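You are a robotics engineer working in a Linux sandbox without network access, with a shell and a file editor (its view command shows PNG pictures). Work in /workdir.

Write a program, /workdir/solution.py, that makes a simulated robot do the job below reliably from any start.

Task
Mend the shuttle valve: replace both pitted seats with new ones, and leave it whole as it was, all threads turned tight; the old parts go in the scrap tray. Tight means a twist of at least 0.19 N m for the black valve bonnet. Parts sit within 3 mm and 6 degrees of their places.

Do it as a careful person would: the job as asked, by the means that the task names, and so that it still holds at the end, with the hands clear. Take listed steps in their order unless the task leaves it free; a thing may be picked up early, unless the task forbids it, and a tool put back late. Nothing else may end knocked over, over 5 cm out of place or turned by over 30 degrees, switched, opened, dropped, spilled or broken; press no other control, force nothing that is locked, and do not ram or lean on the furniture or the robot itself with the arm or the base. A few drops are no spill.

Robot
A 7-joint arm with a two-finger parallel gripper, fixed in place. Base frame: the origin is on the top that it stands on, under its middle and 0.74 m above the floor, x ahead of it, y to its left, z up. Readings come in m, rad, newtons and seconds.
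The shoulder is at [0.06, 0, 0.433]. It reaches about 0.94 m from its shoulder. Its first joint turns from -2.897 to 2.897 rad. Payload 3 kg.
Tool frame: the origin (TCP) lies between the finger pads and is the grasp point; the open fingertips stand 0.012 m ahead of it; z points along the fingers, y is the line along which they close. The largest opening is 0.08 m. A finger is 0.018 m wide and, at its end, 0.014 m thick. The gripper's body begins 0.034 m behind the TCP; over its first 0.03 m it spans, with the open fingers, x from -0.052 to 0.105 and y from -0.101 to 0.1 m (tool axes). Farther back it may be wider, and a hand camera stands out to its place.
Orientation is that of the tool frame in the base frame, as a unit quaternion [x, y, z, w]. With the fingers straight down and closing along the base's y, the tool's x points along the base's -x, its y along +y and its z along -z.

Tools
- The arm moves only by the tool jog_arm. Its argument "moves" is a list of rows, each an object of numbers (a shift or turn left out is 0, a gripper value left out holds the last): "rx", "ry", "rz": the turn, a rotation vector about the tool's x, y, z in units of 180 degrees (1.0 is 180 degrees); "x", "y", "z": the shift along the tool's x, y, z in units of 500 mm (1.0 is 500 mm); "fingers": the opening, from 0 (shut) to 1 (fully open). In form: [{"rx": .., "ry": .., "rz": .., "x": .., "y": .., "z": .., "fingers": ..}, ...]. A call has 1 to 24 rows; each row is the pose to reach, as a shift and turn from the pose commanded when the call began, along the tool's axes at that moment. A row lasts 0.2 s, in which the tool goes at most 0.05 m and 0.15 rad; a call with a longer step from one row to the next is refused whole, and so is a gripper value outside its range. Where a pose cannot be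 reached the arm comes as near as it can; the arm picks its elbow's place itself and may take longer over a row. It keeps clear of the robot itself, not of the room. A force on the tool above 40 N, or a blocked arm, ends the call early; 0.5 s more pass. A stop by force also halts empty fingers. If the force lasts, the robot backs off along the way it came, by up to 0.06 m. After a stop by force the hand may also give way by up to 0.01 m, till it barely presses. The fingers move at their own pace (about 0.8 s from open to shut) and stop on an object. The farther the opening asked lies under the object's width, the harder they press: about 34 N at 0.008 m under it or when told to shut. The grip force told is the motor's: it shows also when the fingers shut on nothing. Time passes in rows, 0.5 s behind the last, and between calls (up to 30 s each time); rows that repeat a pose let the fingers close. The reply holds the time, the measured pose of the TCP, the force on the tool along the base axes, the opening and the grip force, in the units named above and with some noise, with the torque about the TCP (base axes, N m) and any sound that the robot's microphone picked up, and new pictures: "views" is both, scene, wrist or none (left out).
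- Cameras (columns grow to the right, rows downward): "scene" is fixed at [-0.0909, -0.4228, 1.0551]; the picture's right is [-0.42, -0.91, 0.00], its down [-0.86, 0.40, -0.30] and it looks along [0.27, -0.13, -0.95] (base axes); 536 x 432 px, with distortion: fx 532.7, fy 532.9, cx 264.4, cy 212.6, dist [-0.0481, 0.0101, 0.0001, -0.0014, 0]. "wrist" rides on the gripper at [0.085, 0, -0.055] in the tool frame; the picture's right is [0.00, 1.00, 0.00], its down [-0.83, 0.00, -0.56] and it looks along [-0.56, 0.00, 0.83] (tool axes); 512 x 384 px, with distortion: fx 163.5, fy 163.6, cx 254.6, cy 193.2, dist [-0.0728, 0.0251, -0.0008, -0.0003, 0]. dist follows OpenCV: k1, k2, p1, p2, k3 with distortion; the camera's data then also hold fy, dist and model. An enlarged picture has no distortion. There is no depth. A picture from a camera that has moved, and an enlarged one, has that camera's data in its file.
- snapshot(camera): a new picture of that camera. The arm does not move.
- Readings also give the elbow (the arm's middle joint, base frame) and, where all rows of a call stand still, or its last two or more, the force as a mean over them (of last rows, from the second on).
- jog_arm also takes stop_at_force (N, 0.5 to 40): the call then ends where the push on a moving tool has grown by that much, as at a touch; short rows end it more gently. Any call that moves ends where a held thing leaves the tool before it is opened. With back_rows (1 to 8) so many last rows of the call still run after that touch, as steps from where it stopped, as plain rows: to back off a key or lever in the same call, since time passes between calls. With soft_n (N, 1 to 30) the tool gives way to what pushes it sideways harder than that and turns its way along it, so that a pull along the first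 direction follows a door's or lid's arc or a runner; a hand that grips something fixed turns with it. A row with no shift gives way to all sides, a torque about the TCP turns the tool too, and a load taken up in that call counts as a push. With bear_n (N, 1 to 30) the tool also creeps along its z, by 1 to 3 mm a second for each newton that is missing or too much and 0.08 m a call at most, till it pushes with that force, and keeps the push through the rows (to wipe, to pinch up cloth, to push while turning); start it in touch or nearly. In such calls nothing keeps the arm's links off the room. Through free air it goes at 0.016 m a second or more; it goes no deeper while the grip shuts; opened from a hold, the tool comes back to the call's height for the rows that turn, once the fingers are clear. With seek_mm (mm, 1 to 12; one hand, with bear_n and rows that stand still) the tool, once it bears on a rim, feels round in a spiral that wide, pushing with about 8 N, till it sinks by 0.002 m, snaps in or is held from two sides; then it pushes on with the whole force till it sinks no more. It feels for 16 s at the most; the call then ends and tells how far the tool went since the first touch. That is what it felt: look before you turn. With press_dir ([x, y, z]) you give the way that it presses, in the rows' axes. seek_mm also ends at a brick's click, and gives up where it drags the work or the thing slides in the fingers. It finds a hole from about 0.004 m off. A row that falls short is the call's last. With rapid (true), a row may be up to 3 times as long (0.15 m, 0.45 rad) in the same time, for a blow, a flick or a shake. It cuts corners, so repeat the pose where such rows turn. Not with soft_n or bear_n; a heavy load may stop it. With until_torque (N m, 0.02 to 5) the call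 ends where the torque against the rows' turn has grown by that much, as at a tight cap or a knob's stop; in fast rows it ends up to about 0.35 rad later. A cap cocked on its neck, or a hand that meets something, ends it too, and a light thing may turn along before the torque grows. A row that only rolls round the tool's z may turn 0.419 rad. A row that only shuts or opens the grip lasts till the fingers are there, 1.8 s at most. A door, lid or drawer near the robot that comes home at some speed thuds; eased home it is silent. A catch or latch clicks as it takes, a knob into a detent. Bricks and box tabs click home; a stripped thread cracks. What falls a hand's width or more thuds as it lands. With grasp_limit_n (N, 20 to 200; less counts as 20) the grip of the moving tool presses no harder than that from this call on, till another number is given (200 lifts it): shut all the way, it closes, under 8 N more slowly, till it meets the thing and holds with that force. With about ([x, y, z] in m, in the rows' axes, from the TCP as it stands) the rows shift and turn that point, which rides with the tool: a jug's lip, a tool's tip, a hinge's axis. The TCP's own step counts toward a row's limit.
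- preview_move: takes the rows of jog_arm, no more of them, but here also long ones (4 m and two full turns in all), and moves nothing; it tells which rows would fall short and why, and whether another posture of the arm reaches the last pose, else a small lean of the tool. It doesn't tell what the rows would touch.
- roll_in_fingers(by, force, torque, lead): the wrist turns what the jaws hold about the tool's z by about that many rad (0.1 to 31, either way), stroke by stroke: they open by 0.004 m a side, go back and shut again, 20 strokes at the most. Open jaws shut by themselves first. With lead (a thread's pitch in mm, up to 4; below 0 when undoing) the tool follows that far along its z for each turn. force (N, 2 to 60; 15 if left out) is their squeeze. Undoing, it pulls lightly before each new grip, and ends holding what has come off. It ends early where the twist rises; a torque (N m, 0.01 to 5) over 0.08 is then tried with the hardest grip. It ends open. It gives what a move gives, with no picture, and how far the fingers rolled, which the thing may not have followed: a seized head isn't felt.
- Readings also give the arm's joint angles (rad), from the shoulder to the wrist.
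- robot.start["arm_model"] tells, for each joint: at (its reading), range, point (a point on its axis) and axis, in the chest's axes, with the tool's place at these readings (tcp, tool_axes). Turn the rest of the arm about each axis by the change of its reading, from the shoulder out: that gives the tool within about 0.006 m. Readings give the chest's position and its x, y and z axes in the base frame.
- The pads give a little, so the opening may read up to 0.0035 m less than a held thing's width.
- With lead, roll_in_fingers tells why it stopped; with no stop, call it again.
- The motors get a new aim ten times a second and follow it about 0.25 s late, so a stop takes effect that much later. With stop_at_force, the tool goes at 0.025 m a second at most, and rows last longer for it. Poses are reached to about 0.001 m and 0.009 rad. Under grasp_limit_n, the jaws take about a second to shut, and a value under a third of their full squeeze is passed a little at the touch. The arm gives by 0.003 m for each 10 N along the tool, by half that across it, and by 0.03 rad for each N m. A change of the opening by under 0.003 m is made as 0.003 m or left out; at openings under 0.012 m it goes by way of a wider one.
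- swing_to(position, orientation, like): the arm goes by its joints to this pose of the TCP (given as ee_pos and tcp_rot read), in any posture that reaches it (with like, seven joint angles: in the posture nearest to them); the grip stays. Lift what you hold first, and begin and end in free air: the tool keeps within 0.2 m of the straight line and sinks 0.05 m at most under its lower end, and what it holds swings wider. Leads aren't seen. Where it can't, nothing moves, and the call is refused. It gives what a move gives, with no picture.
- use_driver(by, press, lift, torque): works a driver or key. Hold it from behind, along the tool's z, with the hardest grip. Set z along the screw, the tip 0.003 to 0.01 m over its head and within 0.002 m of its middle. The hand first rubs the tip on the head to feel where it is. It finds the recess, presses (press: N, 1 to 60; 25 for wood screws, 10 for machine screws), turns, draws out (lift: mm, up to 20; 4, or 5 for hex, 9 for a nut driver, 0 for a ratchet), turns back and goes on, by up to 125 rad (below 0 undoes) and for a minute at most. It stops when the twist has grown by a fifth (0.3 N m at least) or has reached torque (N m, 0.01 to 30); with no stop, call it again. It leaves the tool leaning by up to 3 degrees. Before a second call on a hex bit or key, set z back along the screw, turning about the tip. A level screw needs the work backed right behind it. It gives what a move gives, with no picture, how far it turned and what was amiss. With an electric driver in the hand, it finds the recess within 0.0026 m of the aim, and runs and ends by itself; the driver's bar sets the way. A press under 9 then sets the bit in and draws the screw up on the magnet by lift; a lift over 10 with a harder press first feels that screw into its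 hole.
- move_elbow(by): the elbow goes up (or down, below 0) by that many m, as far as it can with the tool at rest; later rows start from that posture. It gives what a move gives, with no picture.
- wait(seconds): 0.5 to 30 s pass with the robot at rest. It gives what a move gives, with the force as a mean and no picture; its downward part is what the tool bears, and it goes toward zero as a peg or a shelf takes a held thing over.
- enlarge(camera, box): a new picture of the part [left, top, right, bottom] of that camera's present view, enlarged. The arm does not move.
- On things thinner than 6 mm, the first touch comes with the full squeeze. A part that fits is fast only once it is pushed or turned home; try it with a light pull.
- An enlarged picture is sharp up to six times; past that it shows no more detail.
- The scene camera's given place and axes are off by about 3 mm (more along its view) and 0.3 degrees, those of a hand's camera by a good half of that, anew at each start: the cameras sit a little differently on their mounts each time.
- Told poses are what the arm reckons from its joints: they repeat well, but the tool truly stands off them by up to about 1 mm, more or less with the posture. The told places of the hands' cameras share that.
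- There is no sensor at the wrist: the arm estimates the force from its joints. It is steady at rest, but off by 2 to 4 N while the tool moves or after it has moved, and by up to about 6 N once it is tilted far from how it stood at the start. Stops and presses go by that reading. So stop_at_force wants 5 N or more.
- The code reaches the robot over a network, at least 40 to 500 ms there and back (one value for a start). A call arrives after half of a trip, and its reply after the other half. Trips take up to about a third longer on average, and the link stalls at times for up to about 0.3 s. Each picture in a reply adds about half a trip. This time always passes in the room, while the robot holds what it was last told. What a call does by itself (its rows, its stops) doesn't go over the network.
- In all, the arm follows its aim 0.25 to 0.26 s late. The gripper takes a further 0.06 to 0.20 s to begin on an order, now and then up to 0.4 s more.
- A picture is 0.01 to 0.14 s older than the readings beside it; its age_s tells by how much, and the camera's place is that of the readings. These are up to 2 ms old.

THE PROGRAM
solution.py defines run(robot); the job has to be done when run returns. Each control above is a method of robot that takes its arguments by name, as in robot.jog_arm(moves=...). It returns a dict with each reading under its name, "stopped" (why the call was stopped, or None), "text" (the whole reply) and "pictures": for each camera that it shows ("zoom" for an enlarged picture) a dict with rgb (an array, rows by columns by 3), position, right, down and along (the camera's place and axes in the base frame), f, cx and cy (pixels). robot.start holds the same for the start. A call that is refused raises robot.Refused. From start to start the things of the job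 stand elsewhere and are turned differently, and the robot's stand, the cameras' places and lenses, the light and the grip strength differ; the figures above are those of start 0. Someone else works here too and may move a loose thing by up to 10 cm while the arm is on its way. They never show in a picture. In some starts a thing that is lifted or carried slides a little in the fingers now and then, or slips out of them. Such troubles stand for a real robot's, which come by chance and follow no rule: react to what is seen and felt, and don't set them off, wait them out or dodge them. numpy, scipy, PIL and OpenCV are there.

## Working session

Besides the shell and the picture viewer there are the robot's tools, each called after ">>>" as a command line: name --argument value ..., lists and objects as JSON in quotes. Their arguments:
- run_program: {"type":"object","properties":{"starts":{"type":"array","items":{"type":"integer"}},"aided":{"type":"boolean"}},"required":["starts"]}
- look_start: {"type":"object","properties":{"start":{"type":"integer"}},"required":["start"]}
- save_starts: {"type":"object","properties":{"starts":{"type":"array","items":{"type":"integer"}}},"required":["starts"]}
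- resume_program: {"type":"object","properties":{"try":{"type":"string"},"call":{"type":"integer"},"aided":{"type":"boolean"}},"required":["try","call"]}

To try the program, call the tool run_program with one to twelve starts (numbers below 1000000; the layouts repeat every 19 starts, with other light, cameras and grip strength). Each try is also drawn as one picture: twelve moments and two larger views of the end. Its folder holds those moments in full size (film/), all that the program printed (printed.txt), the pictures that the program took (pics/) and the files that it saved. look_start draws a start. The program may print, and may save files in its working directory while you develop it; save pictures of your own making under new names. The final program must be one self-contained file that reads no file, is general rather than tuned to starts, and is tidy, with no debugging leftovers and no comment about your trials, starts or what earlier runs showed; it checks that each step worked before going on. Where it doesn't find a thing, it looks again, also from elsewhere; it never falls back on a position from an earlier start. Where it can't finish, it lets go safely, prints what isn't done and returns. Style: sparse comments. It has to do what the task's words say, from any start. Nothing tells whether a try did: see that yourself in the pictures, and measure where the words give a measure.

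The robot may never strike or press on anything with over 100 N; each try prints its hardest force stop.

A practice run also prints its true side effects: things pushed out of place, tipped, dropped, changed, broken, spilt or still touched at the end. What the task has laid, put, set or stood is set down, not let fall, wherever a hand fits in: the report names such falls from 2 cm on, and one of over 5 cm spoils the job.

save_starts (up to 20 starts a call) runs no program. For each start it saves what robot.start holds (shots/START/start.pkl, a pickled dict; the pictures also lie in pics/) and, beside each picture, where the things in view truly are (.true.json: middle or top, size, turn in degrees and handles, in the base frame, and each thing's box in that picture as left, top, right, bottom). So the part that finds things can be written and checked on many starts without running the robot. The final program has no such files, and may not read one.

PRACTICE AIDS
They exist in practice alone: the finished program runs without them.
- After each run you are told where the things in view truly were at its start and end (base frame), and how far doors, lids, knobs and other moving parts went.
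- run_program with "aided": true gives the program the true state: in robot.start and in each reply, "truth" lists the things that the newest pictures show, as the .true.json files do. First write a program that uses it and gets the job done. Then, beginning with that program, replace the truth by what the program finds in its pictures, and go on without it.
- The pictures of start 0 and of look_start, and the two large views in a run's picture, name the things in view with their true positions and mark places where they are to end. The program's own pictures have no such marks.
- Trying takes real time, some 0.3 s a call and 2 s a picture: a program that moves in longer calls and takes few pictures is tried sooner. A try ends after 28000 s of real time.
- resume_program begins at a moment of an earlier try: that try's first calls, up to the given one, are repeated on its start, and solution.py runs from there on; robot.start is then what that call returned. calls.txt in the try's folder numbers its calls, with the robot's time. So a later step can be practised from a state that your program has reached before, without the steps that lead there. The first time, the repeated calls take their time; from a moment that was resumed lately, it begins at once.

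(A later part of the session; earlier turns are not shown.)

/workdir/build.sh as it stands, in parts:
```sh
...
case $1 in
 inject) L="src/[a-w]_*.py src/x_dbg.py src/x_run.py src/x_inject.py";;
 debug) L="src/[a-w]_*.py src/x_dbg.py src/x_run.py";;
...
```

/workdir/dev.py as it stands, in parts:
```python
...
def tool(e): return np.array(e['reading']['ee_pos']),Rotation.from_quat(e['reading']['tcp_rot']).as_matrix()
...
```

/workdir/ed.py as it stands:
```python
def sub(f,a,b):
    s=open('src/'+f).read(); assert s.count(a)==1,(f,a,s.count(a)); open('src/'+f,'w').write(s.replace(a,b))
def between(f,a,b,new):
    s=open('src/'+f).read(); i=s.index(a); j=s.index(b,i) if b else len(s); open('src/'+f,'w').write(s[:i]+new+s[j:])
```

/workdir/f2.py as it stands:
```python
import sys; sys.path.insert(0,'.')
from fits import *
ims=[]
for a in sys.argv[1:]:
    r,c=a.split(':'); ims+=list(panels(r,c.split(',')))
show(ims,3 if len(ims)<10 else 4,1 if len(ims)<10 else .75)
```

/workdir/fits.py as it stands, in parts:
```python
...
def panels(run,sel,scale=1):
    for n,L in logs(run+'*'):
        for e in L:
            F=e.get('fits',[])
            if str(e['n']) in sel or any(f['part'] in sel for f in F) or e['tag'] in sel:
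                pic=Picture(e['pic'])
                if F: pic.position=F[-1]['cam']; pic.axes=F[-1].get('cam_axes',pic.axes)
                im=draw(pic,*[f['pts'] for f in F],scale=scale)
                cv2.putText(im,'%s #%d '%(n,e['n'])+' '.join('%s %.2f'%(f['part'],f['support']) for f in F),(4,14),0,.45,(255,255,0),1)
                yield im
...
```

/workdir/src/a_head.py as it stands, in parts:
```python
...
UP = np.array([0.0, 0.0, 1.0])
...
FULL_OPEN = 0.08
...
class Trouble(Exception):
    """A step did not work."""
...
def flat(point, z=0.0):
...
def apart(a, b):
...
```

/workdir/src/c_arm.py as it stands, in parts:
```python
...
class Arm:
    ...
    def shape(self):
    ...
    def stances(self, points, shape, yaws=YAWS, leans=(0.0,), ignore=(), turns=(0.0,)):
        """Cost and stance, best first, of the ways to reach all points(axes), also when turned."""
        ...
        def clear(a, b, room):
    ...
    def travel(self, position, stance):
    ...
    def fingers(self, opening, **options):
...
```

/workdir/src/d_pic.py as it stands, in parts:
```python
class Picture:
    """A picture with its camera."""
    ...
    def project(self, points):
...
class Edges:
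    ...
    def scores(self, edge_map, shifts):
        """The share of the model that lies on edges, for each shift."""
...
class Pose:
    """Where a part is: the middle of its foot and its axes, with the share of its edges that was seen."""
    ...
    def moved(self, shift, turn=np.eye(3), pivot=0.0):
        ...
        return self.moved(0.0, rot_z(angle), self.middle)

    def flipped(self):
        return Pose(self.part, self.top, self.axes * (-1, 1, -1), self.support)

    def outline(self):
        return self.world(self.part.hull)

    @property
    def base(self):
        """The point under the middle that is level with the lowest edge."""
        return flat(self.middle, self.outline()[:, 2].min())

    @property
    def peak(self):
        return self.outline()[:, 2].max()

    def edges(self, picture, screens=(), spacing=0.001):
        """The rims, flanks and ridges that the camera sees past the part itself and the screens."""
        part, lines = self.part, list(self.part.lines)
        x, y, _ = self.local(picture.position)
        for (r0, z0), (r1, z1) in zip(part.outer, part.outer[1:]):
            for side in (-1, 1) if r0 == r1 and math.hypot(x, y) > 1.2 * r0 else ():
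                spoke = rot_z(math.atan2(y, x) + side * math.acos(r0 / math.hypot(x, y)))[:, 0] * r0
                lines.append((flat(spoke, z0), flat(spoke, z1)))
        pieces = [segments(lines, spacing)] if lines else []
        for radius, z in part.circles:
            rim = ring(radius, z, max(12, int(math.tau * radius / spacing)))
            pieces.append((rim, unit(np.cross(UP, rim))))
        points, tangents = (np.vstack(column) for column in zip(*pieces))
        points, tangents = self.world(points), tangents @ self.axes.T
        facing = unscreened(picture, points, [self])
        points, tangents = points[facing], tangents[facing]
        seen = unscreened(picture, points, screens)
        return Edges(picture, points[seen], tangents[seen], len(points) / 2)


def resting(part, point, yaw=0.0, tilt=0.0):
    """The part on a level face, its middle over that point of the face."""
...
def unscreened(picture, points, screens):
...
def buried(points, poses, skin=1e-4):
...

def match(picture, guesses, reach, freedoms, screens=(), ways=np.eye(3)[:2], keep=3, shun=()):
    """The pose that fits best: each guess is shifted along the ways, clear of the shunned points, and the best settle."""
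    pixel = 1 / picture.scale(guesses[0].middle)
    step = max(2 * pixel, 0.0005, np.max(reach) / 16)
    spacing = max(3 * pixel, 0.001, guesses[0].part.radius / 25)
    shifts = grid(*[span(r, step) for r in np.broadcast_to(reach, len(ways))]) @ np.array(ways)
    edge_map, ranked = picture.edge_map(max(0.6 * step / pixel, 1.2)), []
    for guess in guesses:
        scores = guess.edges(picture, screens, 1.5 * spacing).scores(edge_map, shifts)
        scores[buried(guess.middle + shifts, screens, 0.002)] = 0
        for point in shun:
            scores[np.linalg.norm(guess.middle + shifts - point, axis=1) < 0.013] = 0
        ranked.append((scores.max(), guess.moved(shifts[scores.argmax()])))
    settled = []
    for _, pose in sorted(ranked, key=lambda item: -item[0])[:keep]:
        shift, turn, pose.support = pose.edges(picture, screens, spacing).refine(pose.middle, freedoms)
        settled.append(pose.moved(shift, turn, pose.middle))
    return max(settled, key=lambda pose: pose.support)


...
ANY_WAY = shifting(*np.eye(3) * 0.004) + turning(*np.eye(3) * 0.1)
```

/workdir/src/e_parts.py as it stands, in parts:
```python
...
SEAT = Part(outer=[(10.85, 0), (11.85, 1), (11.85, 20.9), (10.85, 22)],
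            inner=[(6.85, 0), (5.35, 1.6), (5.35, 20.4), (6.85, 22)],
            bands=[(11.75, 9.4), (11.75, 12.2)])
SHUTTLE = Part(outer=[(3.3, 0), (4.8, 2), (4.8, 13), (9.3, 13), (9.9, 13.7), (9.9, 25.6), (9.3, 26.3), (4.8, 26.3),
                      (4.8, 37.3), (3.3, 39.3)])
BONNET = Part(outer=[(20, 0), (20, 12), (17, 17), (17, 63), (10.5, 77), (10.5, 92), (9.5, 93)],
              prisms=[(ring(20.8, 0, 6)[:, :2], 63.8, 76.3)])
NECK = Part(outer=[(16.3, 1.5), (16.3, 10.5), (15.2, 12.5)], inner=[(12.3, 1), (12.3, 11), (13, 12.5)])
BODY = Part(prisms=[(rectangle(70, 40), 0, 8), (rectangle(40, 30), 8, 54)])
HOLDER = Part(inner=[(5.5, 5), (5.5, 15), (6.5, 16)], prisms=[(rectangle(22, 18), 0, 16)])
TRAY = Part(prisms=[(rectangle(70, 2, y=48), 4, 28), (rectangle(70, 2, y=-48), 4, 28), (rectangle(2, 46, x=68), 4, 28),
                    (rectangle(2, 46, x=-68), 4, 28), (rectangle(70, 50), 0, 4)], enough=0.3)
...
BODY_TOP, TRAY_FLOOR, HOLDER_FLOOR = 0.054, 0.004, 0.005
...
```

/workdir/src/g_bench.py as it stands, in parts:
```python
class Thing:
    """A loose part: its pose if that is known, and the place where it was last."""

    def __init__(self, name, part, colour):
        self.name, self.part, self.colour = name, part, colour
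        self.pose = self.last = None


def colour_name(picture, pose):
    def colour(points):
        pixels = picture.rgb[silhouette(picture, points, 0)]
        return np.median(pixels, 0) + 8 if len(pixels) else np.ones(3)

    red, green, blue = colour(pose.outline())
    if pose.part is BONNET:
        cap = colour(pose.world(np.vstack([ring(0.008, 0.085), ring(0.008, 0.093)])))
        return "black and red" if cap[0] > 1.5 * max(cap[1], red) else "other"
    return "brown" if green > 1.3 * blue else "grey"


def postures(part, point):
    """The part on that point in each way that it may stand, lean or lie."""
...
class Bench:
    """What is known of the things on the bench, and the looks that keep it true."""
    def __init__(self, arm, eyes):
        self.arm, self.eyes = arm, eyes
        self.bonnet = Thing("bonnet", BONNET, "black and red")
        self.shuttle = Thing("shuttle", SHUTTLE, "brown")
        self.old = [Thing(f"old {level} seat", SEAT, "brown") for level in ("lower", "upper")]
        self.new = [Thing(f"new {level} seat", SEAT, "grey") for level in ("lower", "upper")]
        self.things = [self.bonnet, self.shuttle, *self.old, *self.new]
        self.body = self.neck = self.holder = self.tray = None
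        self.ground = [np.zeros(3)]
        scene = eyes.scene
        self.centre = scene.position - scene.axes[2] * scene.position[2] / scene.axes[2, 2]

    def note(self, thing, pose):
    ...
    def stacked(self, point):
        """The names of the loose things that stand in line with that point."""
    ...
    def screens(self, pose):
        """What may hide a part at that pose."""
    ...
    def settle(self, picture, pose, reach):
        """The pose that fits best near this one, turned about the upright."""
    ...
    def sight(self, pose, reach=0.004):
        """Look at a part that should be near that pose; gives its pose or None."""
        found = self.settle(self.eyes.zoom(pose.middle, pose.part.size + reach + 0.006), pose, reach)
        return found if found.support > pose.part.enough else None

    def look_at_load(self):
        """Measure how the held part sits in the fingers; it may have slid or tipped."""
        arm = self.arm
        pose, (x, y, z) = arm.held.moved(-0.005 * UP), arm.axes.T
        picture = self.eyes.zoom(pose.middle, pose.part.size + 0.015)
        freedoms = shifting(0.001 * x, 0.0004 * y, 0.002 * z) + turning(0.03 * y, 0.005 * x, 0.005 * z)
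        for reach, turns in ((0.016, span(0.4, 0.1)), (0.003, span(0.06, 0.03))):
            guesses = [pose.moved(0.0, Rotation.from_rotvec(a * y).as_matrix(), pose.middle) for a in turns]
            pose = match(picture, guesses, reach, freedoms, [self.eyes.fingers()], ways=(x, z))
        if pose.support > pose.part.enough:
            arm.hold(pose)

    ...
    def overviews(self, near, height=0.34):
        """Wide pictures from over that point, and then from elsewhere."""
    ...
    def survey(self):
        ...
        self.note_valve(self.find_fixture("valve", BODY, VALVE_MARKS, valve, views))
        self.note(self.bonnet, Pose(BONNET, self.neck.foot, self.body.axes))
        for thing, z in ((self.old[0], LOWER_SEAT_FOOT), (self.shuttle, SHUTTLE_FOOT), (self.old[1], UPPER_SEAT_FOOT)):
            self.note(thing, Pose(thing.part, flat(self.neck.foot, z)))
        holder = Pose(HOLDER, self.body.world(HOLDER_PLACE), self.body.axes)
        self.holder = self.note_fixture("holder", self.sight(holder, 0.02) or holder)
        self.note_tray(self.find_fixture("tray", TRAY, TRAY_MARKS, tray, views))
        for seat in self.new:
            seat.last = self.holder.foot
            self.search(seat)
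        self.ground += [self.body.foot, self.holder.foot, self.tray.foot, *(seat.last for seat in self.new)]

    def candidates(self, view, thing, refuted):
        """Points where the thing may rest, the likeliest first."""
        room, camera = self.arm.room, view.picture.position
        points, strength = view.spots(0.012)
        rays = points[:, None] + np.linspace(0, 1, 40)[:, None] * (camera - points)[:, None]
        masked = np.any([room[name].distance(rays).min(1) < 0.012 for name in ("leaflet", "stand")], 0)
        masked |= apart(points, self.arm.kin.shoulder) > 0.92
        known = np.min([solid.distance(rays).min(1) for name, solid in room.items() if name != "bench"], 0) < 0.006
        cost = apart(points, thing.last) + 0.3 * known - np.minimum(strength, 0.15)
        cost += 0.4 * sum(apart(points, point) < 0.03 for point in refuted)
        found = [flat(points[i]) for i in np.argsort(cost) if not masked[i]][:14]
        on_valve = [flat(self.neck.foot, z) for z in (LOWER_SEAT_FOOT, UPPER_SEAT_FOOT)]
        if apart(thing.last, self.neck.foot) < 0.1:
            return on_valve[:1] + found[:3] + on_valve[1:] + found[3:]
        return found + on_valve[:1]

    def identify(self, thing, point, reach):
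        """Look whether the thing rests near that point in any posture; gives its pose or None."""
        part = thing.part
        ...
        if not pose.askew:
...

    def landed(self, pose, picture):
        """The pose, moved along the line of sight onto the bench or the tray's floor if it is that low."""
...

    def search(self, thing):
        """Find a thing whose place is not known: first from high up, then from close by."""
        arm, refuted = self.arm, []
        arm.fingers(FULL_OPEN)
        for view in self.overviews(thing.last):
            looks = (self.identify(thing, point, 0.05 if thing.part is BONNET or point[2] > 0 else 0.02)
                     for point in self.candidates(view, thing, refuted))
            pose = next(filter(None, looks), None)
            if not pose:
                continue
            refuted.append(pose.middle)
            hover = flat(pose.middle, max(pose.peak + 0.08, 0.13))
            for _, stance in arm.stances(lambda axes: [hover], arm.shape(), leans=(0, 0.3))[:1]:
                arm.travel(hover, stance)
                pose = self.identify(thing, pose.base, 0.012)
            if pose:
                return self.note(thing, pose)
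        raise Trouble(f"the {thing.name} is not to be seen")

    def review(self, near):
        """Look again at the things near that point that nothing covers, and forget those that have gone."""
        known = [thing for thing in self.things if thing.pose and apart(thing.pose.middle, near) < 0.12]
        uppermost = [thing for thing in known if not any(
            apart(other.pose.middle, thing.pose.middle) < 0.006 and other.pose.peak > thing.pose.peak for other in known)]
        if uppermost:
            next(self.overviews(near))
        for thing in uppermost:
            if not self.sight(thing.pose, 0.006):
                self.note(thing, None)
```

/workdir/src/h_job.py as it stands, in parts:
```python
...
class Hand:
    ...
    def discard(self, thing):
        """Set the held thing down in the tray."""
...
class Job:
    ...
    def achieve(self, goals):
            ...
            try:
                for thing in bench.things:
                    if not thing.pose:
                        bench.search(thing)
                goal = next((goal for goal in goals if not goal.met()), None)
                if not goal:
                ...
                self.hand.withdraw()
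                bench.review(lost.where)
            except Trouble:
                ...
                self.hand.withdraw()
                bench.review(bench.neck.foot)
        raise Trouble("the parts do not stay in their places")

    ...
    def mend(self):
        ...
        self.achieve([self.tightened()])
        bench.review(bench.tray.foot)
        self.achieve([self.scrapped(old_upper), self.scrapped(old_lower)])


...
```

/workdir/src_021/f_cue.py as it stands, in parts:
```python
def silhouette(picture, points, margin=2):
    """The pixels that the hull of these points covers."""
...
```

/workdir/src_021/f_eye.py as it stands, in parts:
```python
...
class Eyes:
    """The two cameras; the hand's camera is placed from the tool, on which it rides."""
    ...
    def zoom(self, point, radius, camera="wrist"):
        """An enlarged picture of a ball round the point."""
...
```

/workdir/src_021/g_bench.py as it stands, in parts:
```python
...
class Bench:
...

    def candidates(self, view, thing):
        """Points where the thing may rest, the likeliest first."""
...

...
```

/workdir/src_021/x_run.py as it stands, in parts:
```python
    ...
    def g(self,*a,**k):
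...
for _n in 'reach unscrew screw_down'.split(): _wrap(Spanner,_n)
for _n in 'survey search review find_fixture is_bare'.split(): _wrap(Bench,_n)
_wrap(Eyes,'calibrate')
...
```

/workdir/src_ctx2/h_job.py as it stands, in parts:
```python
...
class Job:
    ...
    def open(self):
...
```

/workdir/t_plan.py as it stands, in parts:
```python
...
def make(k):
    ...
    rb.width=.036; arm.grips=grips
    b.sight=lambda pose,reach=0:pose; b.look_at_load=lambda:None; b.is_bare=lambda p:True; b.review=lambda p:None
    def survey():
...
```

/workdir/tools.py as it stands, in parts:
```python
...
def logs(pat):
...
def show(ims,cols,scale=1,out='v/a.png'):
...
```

View /workdir/v/a.png

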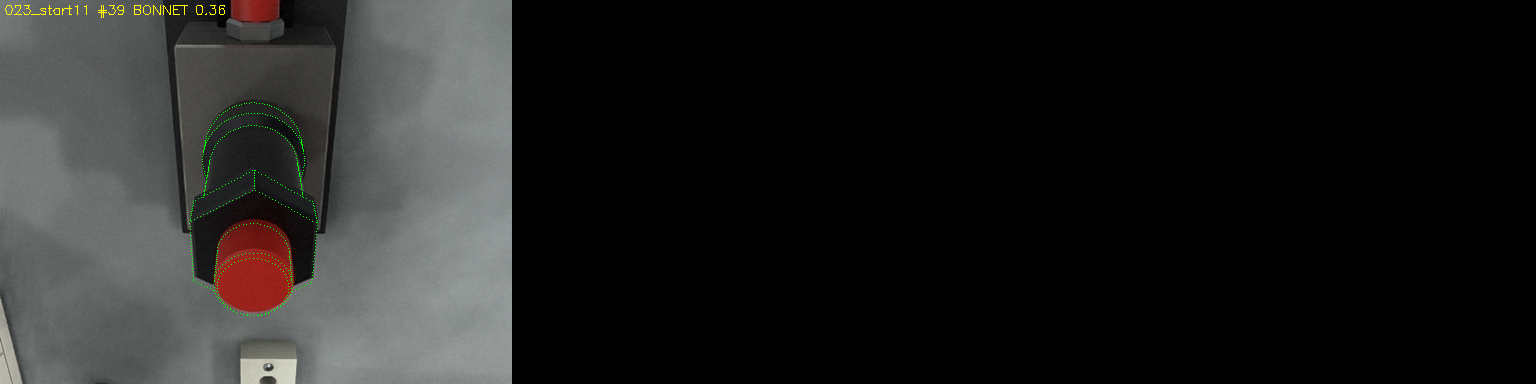

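```bash
cd /workdir && export OMP_NUM_THREADS=1 OPENBLAS_NUM_THREADS=1 && python - <<'E'
from ed import *
sub('d_pic.py','''        scores[buried(guess.middle + shifts, screens, 0.002)] = 0
        for point in shun:
            scores[np.linalg.norm(guess.middle + shifts - point, axis=1) < 0.013] = 0
''','''        if taken:
            scores[taken(guess.middle + shifts)] = 0
''')
sub('d_pic.py','keep=3, shun=()):','keep=3, taken=None):')
sub('d_pic.py','each guess is shifted along the ways, clear of the shunned points, and the best settle.','each guess is shifted along the ways, not into taken places, and the best settle.')
between('g_bench.py','    def identify','    def landed','''    def taken(self, points):
        """Which of the points lie in a fixture or at the middle of a known thing."""
        inside = buried(points, [self.body, self.holder, self.tray], 0.003)
        for middle in (thing.pose.middle for thing in self.things if thing.pose):
            inside |= np.linalg.norm(points - middle, axis=-1) < 0.003 + 0.007 * (middle[2] < BODY_TOP)
        return inside

    def identify(self, thing, point, reach):
        """Look whether the thing rests near that point in any posture; gives its pose or None."""
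        part = thing.part
        guesses = postures(part, point)
        picture = self.eyes.zoom(guesses[0].middle, reach + 0.6 * part.height + 0.004)
        pose = match(picture, guesses, reach, ANY_WAY, self.screens(guesses[0]), keep=8, taken=self.taken)
        if pose.tilt > math.pi / 2 and part is not BONNET:
            pose = pose.flipped()
        if not pose.askew:
            pose = resting(part, pose.base, pose.yaw)
        pose = self.landed(self.settle(picture, self.landed(pose, picture), 0.004), picture)
        free = not self.taken(np.vstack([pose.middle, pose.outline()])).any()
        return pose if free and pose.support > 0.45 and colour_name(picture, pose) == thing.colour else None

''')
E
cat > t_neg.py <<'E'
# supports of logged identify() results against the truth
from dev import *
import sys
P={k:v for k,v in globals().items() if isinstance(v,Part)}
W={'SEAT':'seat','SHUTTLE':'shuttle','BONNET':'valve bonnet'}
out=[]
for n,L in logs(sys.argv[1]):
    T=[]
    for e in L:
        F=e.get('fits',[])
        if len(F)==2 and F[0]['n']>30:
            f=F[1]; pic=Picture(e['pic']); pic.position=f['cam']; pic.axes=f['cam_axes']; pose=Pose(P[f['part']],f['foot'],f['axes'])
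            T=e['truth'] or []
            d=min([np.linalg.norm(np.array(t['centre'])-pose.middle) for t in T if W[f['part']] in t['name'] and 'centre' in t] or [9])
            fx=[Pose(P[a],b,c) for a,b,c in f['screens'] if a in('BODY','HOLDER','TRAY')]
            c=np.median(pic.rgb[silhouette(pic,pose.outline(),0)],0)+8
            out.append((f['part'],d<.008,colour_name(pic,pose),bool(buried(pose.outline(),fx,.003).any()),round(f['support'],2),n+':%d'%e['n'],round(math.degrees(pose.tilt)),round(c[0]/c[1],2),round(c[1]/c[2],2),round(pose.base[2]*1e3)))
pickle.dump(out,open('/tmp/neg.pkl','wb'))
for part in W:
    for col in('grey','brown','black and red'):
        pos=sorted(o[4] for o in out if o[0]==part and o[1] and o[2]==col); neg=sorted((o[4:] for o in out if o[0]==part and not o[1] and o[2]==col and not o[3]),reverse=True)
        if pos or neg: print(part,col,'pos',len(pos),pos[:4],'neg',len(neg)); [print('     ',*x) for x in neg[:6] if x[0]>.38]
E
python t_neg.py '023_*' 2>&1 | grep -v Warn
```

```text
SEAT grey pos 83 [np.float64(0.23), np.float64(0.26), np.float64(0.27), np.float64(0.29)] neg 761
      0.84 023_start14:408 75 1.71 1.01 0
      0.84 023_start14:225 75 1.69 1.01 0
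      0.78 023_start14:335 72 1.62 0.99 0
      0.76 023_start14:516 72 1.63 1.0 0
      0.76 023_start10:601 88 1.27 0.98 0
      0.71 023_start10:399 72 1.75 1.02 1
SEAT brown pos 6 [np.float64(0.52), np.float64(0.57), np.float64(0.63), np.float64(0.66)] neg 42
      0.64 023_start12:113 19 1.58 1.64 59
      0.6 023_start12:94 22 1.56 1.67 60
      0.58 023_start12:170 21 1.56 1.65 59
      0.58 023_start12:132 20 1.56 1.69 61
      0.57 023_start12:196 19 1.59 1.66 61
      0.57 023_start12:177 19 1.58 1.65 59
SHUTTLE grey pos 0 [] neg 229
      0.51 023_start9:552 56 1.09 1.04 0
      0.51 023_start9:500 19 1.15 1.04 -1
      0.51 023_start12:518 71 1.03 1.01 93
      0.5 023_start9:638 13 1.14 1.02 0
      0.5 023_start12:351 71 1.01 1.01 57
      0.49 023_start9:598 89 1.73 1.05 0
SHUTTLE brown pos 0 [] neg 74
      0.54 023_start9:398 12 1.57 1.75 93
      0.51 023_start12:352 47 1.52 1.6 1
      0.49 023_start12:505 89 1.68 1.5 0
      0.49 023_start12:363 91 1.69 1.51 0
      0.48 023_start12:432 26 1.55 1.64 94
      0.48 023_start12:344 45 1.5 1.61 56
BONNET black and red pos 83 [np.float64(0.27), np.float64(0.28), np.float64(0.28), np.float64(0.28)] neg 266
      0.49 023_start18:386 0 1.62 1.1 93
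      0.48 023_start18:45 0 1.55 1.11 92
      0.48 023_start11:48 0 1.52 1.17 92
      0.48 023_start11:384 0 1.49 1.17 93
      0.46 023_start14:128 88 1.19 1.0 56
      0.46 023_start11:216 0 1.45 1.17 93
```

```bash
cd /workdir && export OMP_NUM_THREADS=1 && sed -i "s/im=draw(pic,\*\[f\['pts'\] for f in F\],scale=scale)/im=draw(pic,*[f['pts'] for f in F[-1:]],scale=scale)/" fits.py && python f2.py 023_start14:408,335,128 023_start10:601,399 023_start12:113,352,505 023_start9:398,552 023_start18:386
```

```text
(no output)
```

View /workdir/v/a.png

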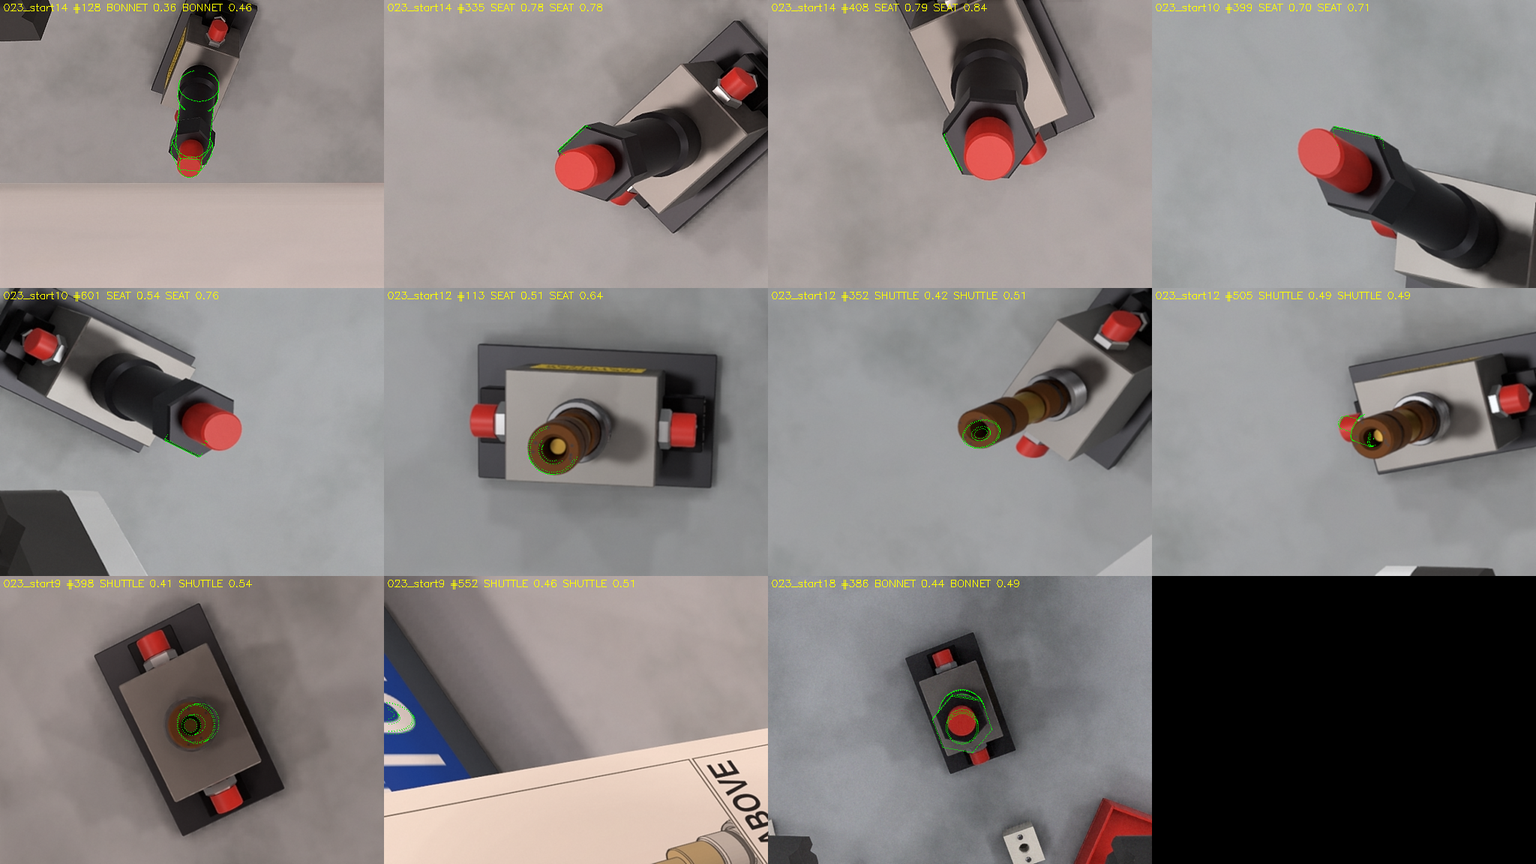

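```bash
cd /workdir && export OMP_NUM_THREADS=1 OPENBLAS_NUM_THREADS=1 && python - <<'E'
from ed import *
sub('d_pic.py','''        facing = unscreened(picture, points, [self])
        points, tangents = points[facing], tangents[facing]
''','''        facing = np.flatnonzero(unscreened(picture, points, [self]))
        _, distinct = np.unique(picture.project(points[facing]) // 2.5 @ (1, 1e4), return_index=True)
        points, tangents = points[facing[distinct]], tangents[facing[distinct]]
''')
sub('g_bench.py','''    return "brown" if green > 1.3 * blue else "grey"''','''    return "brown" if green > 1.3 * blue else "grey" if red < 1.4 * green else "other"''')
E
cat > t_reg.py <<'E'
# replay logged looks through the present Bench code:  t_reg.py PATTERN [sight|load|ident]
from dev import *
import sys,types,time,multiprocessing as mp
P={k:v for k,v in globals().items() if isinstance(v,Part)}
W={'SEAT':'seat','SHUTTLE':'shuttle','BONNET':'valve bonnet'}
def bench(e,f):
    pic=Picture(e['pic']); pic.position=f['cam']; pic.axes=f['cam_axes']; p,R=tool(e)
    arm=types.SimpleNamespace(position=p,axes=R,gap=e['reading']['finger_gap'],load=None)
    eyes=Eyes.__new__(Eyes); eyes.arm=arm; eyes.zoom=lambda *a:pic
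    b=Bench.__new__(Bench); b.arm,b.eyes=arm,eyes
    S=[Pose(P[a],x,y) if a else eyes.fingers() for a,x,y in f['screens']]; b.screens=lambda pose:S
    far=lambda part:next((s for s in S if s.part is part),Pose(part,[9,9,0]))
    b.body,b.holder,b.tray,b.neck=far(BODY),far(HOLDER),far(TRAY),far(NECK)
    b.things=[types.SimpleNamespace(pose=s) for s in S if s.part in(SEAT,SHUTTLE,BONNET)]
    return b,pic
def one(a):
    n,e=a; F=e['fits']; f=F[0]; b,pic=bench(e,f); part=P[f['part']]; g=Pose(part,*f['guess']); old=Pose(part,F[-1]['foot'],F[-1]['axes']); t0=time.time()
    tag=n+':%d'%e['n']
    if f['n']>30:
        T=e['truth'] or []; res=[]
        for col in {'SEAT':('grey','brown'),'SHUTTLE':('brown',),'BONNET':('black and red',)}[f['part']][:1]:
            cn=colour_name; got=[]
            globals()['colour_name']=lambda p,q:(got.append(cn(p,q)),col)[1]
            pose=b.identify(types.SimpleNamespace(part=part,colour=col),g.base,f['reach']); globals()['colour_name']=cn
        C=[np.array(t['centre']) for t in T if W[f['part']] in t['name'] and 'centre' in t]
        near=min([np.linalg.norm(c-g.middle) for c in C] or [9])<f['reach']+.005
        if pose is None: return 'ident',f['part'],'miss' if near else 'none',0,'',tag,time.time()-t0
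        d=min([np.linalg.norm(c-pose.middle) for c in C] or [9])
        return 'ident',f['part'],'true' if d<.007 else 'false',pose.support,got[0],tag,time.time()-t0
    if np.ndim(f['reach']) or len(F)==2:
        got=[]; b.arm.held=g if np.ndim(f['reach']) else g.moved(.005*UP); b.arm.hold=got.append; b.look_at_load(); new=got[0] if got else None; kind='load'
    else: new=b.settle(pic,g,f['reach']); kind='sight'
    return kind,f['part'],new.support if new else 0,old.support or F[-1]['support'],np.linalg.norm(new.middle-old.middle)*1e3 if new else 99,tag,time.time()-t0
if __name__=='__main__':
    want=sys.argv[2] if len(sys.argv)>2 else 'all'; step=int(sys.argv[3]) if len(sys.argv)>3 else 1
    J=[(n,e) for n,L in logs(sys.argv[1]) for e in L if e.get('fits') and (want=='all' or (want=='ident')==(e['fits'][0]['n']>30))][::step]
    with mp.Pool(2) as p: R=p.map(one,J,8)
    G=collections.defaultdict(list)
    for r in R: G[r[:3] if r[0]=='ident' else r[:2]].append(r)
    for k,v in sorted(G.items()):
        tm='t %.1f'%np.mean([r[-1] for r in v])
        if k[0]=='ident':
            v=sorted((r for r in v if r[4]!='other'),key=lambda r:r[3]*(1 if k[2]=='true' else -1)); print(*k,len(v),tm,[('%.2f'%r[3],r[4][:5],r[5][4:]) for r in v[:5]] if k[2]!='none' else '')
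        else: print(*k,len(v),tm,'dsup %.2f'%np.median([r[2]-r[3] for r in v]),'low',[('%.2f'%r[2],r[5][4:]) for r in sorted(v,key=lambda r:r[2])[:3]],'moved',[('%.1f'%r[4],r[5][4:]) for r in sorted(v,key=lambda r:-r[4])[:3]])
E
time python t_reg.py '02[01]_*' 2>&1 | grep -v Warn | cut -c1-260
```

```text
multiprocessing.pool.RemoteTraceback: 
"""
Traceback (most recent call last):
  File "/workdir/t_reg.py", line 29, in one
    return 'ident',f['part'],'true' if d<.007 else 'false',pose.support,got[0],tag,time.time()-t0
                                                                        ~~~^^^
IndexError: list index out of range
"""

The above exception was the direct cause of the following exception:

Traceback (most recent call last):
  File "/workdir/t_reg.py", line 37, in <module>
    with mp.Pool(2) as p: R=p.map(one,J,8)
                            ~~~~~^^^^^^^^^
IndexError: list index out of range
real	2m3.103s
user	3m13.725s
sys	0m11.212s
```

```bash
cd /workdir && export OMP_NUM_THREADS=1 OPENBLAS_NUM_THREADS=1 && sed -i "s/globals()\['colour_name'\]/dev.colour_name/g; s/^import sys,types/import dev,sys,types/" t_reg.py && time python t_reg.py '02[01]_*' 2>&1 | grep -v Warn | cut -c1-260
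```

```text
ident BONNET none 9 t 2.2 
ident BONNET true 6 t 2.0 [('0.54', 'black', 'start9:388'), ('0.57', 'black', 'start9:383'), ('0.62', 'black', 'start9:377'), ('0.65', 'black', 'start9:379'), ('0.65', 'black', 'start9:387')]
ident SEAT miss 1 t 1.9 [('0.00', '', 'start3:38')]
ident SEAT none 13 t 1.7 
ident SEAT true 48 t 2.0 [('0.48', 'grey', 'start3:20'), ('0.49', 'grey', 'start3:30'), ('0.50', 'grey', 'start2:20'), ('0.52', 'grey', 'start3:21'), ('0.53', 'grey', 'start0:29')]
load BONNET 19 t 1.0 dsup -0.00 low [('0.54', 'start3:259'), ('0.57', 'start8:82'), ('0.57', 'start1:245')] moved [('0.3', 'start3:259'), ('0.2', 'start3:92'), ('0.1', 'start7:324')]
load SEAT 53 t 0.6 dsup 0.01 low [('0.51', 'start9:306'), ('0.56', 'start9:330'), ('0.71', 'start7:284')] moved [('4.8', 'start7:284'), ('3.9', 'start7:296'), ('1.3', 'start9:330')]
load SHUTTLE 20 t 0.4 dsup 0.01 low [('0.68', 'start3:211'), ('0.71', 'start3:140'), ('0.73', 'start7:261')] moved [('1.1', 'start5:190'), ('0.8', 'start3:140'), ('0.5', 'start0:130')]
sight BODY 10 t 0.6 dsup 0.01 low [('0.69', 'start1:11'), ('0.71', 'start3:11'), ('0.73', 'start0:11')] moved [('0.1', 'start1:11'), ('0.0', 'start3:11'), ('0.0', 'start2:11')]
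sight BONNET 88 t 0.7 dsup -0.02 low [('0.26', 'start9:410'), ('0.26', 'start9:404'), ('0.55', 'start8:88')] moved [('0.4', 'start9:410'), ('0.2', 'start0:283'), ('0.2', 'start9:404')]
sight HOLDER 20 t 0.3 dsup 0.01 low [('0.64', 'start2:121'), ('0.64', 'start1:12'), ('0.65', 'start4:122')] moved [('0.6', 'start2:121'), ('0.1', 'start2:12'), ('0.1', 'start7:12')]
sight NECK 26 t 0.1 dsup -0.00 low [('0.56', 'start5:244'), ('0.59', 'start7:325'), ('0.59', 'start6:256')] moved [('0.0', 'start5:244'), ('0.0', 'start7:325'), ('0.0', 'start2:255')]
sight SEAT 167 t 0.1 dsup 0.00 low [('0.37', 'start9:281'), ('0.44', 'start9:320'), ('0.45', 'start7:179')] moved [('1.2', 'start5:322'), ('0.6', 'start9:295'), ('0.5', 'start9:293')]
sight SHUTTLE 71 t 0.1 dsup -0.00 low [('0.54', 'start7:302'), ('0.54', 'start5:179'), ('0.55', 'start7:250')] moved [('0.1', 'start4:186'), ('0.1', 'start8:188'), ('0.1', 'start8:135')]
sight TRAY 30 t 1.0 dsup 0.01 low [('0.37', 'start0:154'), ('0.38', 'start3:116'), ('0.40', 'start2:98')] moved [('3.6', 'start3:165'), ('1.4', 'start1:147'), ('0.9', 'start3:116')]
real	2m58.964s
user	4m42.442s
sys	0m18.052s
```

```bash
cd /workdir && export OMP_NUM_THREADS=1 && python f2.py 021_start3:20,38,165 021_start9:320,306 021_start7:179
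```

```text
(no output)
```

View /workdir/v/a.png

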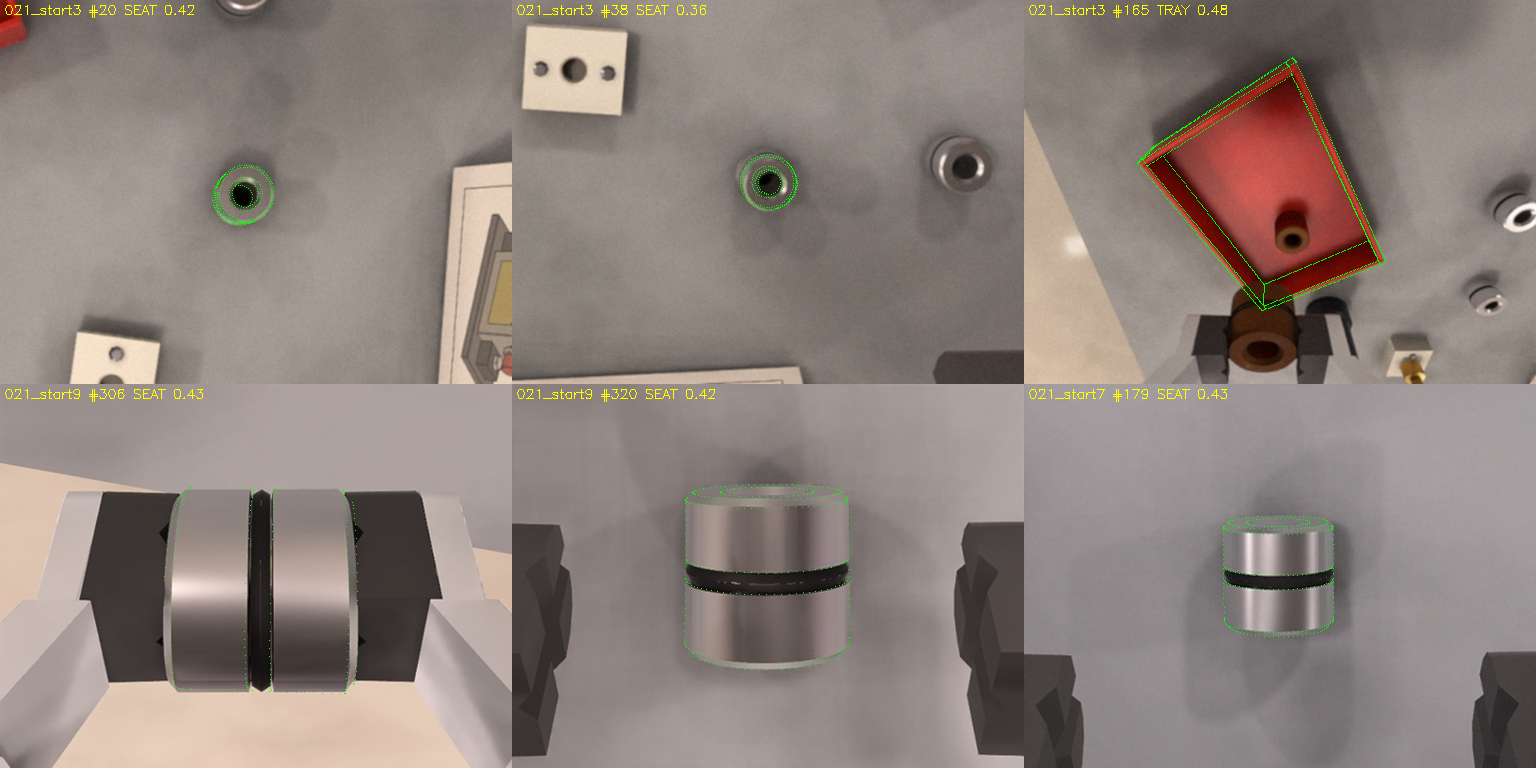

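```bash
cd /workdir && export OMP_NUM_THREADS=1 OPENBLAS_NUM_THREADS=1 && python - <<'E'
from ed import *
sub('d_pic.py','''    @property
    def peak(self):''','''    @property
    def sure(self):
        return self.support > self.part.enough - 0.07 * self.askew

    @property
    def peak(self):''')
sub('g_bench.py','return found if found.support > pose.part.enough else None','return found if found.sure else None')
sub('g_bench.py','if pose.support > pose.part.enough:','if pose.sure:')
sub('g_bench.py','''    """A loose part: its pose if that is known, and the place where it was last."""''','''    """A loose part: its pose if that is known, the place where it was last, and those where it was sought."""''')
sub('g_bench.py','''        self.pose = self.last = None
''','''        self.pose = self.last = None
        self.sought = []
''')
sub('g_bench.py','def candidates(self, view, thing, refuted):','def candidates(self, view, thing):')
sub('g_bench.py','cost += 0.4 * sum(apart(points, point) < 0.03 for point in refuted)','cost += 0.2 * sum(apart(points, point) < 0.03 for point in thing.sought)')
between('g_bench.py','    def taken','    def identify','')
between('g_bench.py','    def identify','    def landed','''    def identify(self, thing, point, reach):
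        """Look whether the thing rests near that point in any posture; gives its likeliest pose or None."""
        part = thing.part

        def taken(points):
            twins = [other.pose.middle for other in self.things if other.pose and other.part is part]
            return sum((np.linalg.norm(points - middle, axis=-1) < 0.01 for middle in twins),
                       buried(points, [self.body, self.holder, self.tray], 0.003)) > 0

        guesses = postures(part, point)
        picture = self.eyes.zoom(guesses[0].middle, reach + 0.6 * part.height + 0.004)
        pose = match(picture, guesses, reach, ANY_WAY, self.screens(guesses[0]), keep=8, taken=taken)
        if pose.tilt > math.pi / 2 and part is not BONNET:
            pose = pose.flipped()
        if not pose.askew:
            pose = resting(part, pose.base, pose.yaw)
        pose = self.landed(self.settle(picture, self.landed(pose, picture), 0.004), picture)
        free = not taken(np.vstack([pose.middle, pose.outline()])).any()
        return pose if free and pose.support > 0.3 and colour_name(picture, pose) == thing.colour else None

''')
between('g_bench.py','    def search',None,'''    def search(self, thing):
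        """Find a thing whose place is not known: first from high up, then from close by."""
        arm = self.arm
        arm.fingers(FULL_OPEN)
        for view in self.overviews(thing.last):
            poses = []
            for point in self.candidates(view, thing):
                pose = self.identify(thing, point, 0.05 if thing.part is BONNET or point[2] > 0 else 0.02)
                poses += [pose] if pose else []
                if pose and pose.support > 0.45:
                    break
            for pose in sorted(poses, key=lambda pose: -pose.support)[:2]:
                thing.sought.append(pose.middle)
                hover = flat(pose.middle, max(pose.peak + 0.08, 0.13))
                for _, stance in arm.stances(lambda axes: [hover], arm.shape(), leans=(0, 0.3, 0.6))[:1]:
                    arm.travel(hover, stance)
                    pose = self.identify(thing, pose.base, 0.012)
                if pose and pose.sure:
                    return self.note(thing, pose)
        raise Trouble(f"the {thing.name} is not to be seen")

    def doubt(self, point):
        self.doubted |= {thing for thing in self.things if thing.pose and apart(thing.pose.middle, point) < 0.12}

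    def covered(self, thing):
        return any(other.pose.peak > thing.pose.peak for other in self.things if other.name in self.stacked(thing.pose.middle))

    def review(self):
        """Find the things that are lost, and look again at those in doubt, as far as they show."""
        while True:
            for thing in self.things:
                if not thing.pose:
                    self.search(thing)
                    self.doubted.discard(thing)
            exposed = [thing for thing in self.things if thing in self.doubted and not self.covered(thing)]
            if not exposed:
                return self.doubted.clear()
            next(self.overviews(exposed[0].last))
            for thing in exposed:
                if apart(thing.last, exposed[0].last) < 0.1:
                    self.doubted.remove(thing)
                    self.note(thing, self.sight(thing.pose, 0.006) and thing.pose)
''')
sub('g_bench.py','''        self.ground = [np.zeros(3)]
''','''        self.ground, self.doubted = [np.zeros(3)], set()
''')
sub('g_bench.py','''            seat.last = self.holder.foot
            self.search(seat)
''','''            seat.last = self.holder.foot
            self.search(seat)
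            seat.sought.clear()
''')
sub('h_job.py','''                for thing in bench.things:
                    if not thing.pose:
                        bench.search(thing)
''','''                bench.review()
''')
sub('h_job.py','bench.review(lost.where)','bench.doubt(lost.where)')
sub('h_job.py','bench.review(bench.neck.foot)','bench.doubt(bench.neck.foot)')
sub('h_job.py','bench.review(bench.tray.foot)','bench.doubt(bench.tray.foot)')
s=open('t_plan.py').read().replace("; b.review=lambda p:None",""); open('t_plan.py','w').write(s)
s=open('t_reg.py').read().replace("pose=s) for s in S","pose=s,part=s.part) for s in S"); open('t_reg.py','w').write(s)
s=open('src/x_run.py').read().replace("survey search review find_fixture","survey search doubt find_fixture"); open('src/x_run.py','w').write(s)
E
python t_plan.py; time python t_reg.py '023_*' ident 9 2>&1 | grep -v Warn | cut -c1-260
```

```text
19 of 19 max time 14
Process ForkPoolWorker-1:
Traceback (most recent call last):
BrokenPipeError: [Errno 32] Broken pipe

During handling of the above exception, another exception occurred:

Traceback (most recent call last):
BrokenPipeError: [Errno 32] Broken pipe
Process ForkPoolWorker-2:
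Traceback (most recent call last):
BrokenPipeError: [Errno 32] Broken pipe

During handling of the above exception, another exception occurred:

Traceback (most recent call last):
BrokenPipeError: [Errno 32] Broken pipe
real	0m46.843s
user	0m18.294s
sys	0m3.598s
```

```bash
cd /workdir && export OMP_NUM_THREADS=1 OPENBLAS_NUM_THREADS=1 && free -g | head -2; df -h /workdir | tail -1; python - <<'E'
s=open('t_reg.py').read()
a=s.index("    J=[(n,e)"); b=s.index("    G=collections")
s=s[:a]+'''    R=[]
    with mp.Pool(2) as p:
        for n,L in logs(sys.argv[1]):
            R+=p.map(one,[(n,e) for e in L if e.get('fits') and (want=='all' or (want=='ident')==(e['fits'][0]['n']>30))][::step],2); del L
'''+s[b:]
open('t_reg.py','w').write(s)
E
time python t_reg.py '023_start1[0-4]' ident 6 2>&1 | grep -v Warn | cut -c1-260 | tail -12
```

```text
               total        used        free      shared  buff/cache   available
Mem:               3           0           3           0           0           3
/dev/vda        252G  4.5G   77G   6% /
ident BONNET false 6 t 1.9 [('0.39', 'black', 'start13:177'), ('0.39', 'black', 'start11:78'), ('0.38', 'black', 'start13:239'), ('0.37', 'black', 'start10:65'), ('0.34', 'black', 'start13:69')]
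ident BONNET miss 8 t 2.7 [('0.00', '', 'start10:122'), ('0.00', '', 'start10:179'), ('0.00', '', 'start10:256'), ('0.00', '', 'start11:303'), ('0.00', '', 'start11:360')]
ident BONNET none 126 t 2.1 
ident BONNET true 18 t 2.1 [('0.48', 'black', 'start10:137'), ('0.49', 'black', 'start10:271'), ('0.50', 'black', 'start11:391'), ('0.56', 'black', 'start13:473'), ('0.57', 'black', 'start11:449')]
ident SEAT false 15 t 1.7 [('0.57', 'brown', 'start12:278'), ('0.51', 'brown', 'start12:196'), ('0.49', 'grey', 'start10:303'), ('0.49', 'grey', 'start13:620'), ('0.46', 'brown', 'start12:132')]
ident SEAT none 77 t 1.6 
ident SEAT true 18 t 2.2 [('0.39', 'grey', 'start12:202'), ('0.45', 'grey', 'start12:284'), ('0.46', 'brown', 'start12:170'), ('0.47', 'grey', 'start10:474'), ('0.49', 'grey', 'start10:366')]
ident SHUTTLE false 8 t 1.5 [('0.45', 'brown', 'start12:310'), ('0.44', 'brown', 'start12:299'), ('0.43', 'brown', 'start12:325'), ('0.42', 'grey', 'start12:351'), ('0.40', 'grey', 'start12:522')]
ident SHUTTLE none 22 t 1.2 
real	5m38.473s
user	8m25.440s
sys	0m35.676s
```

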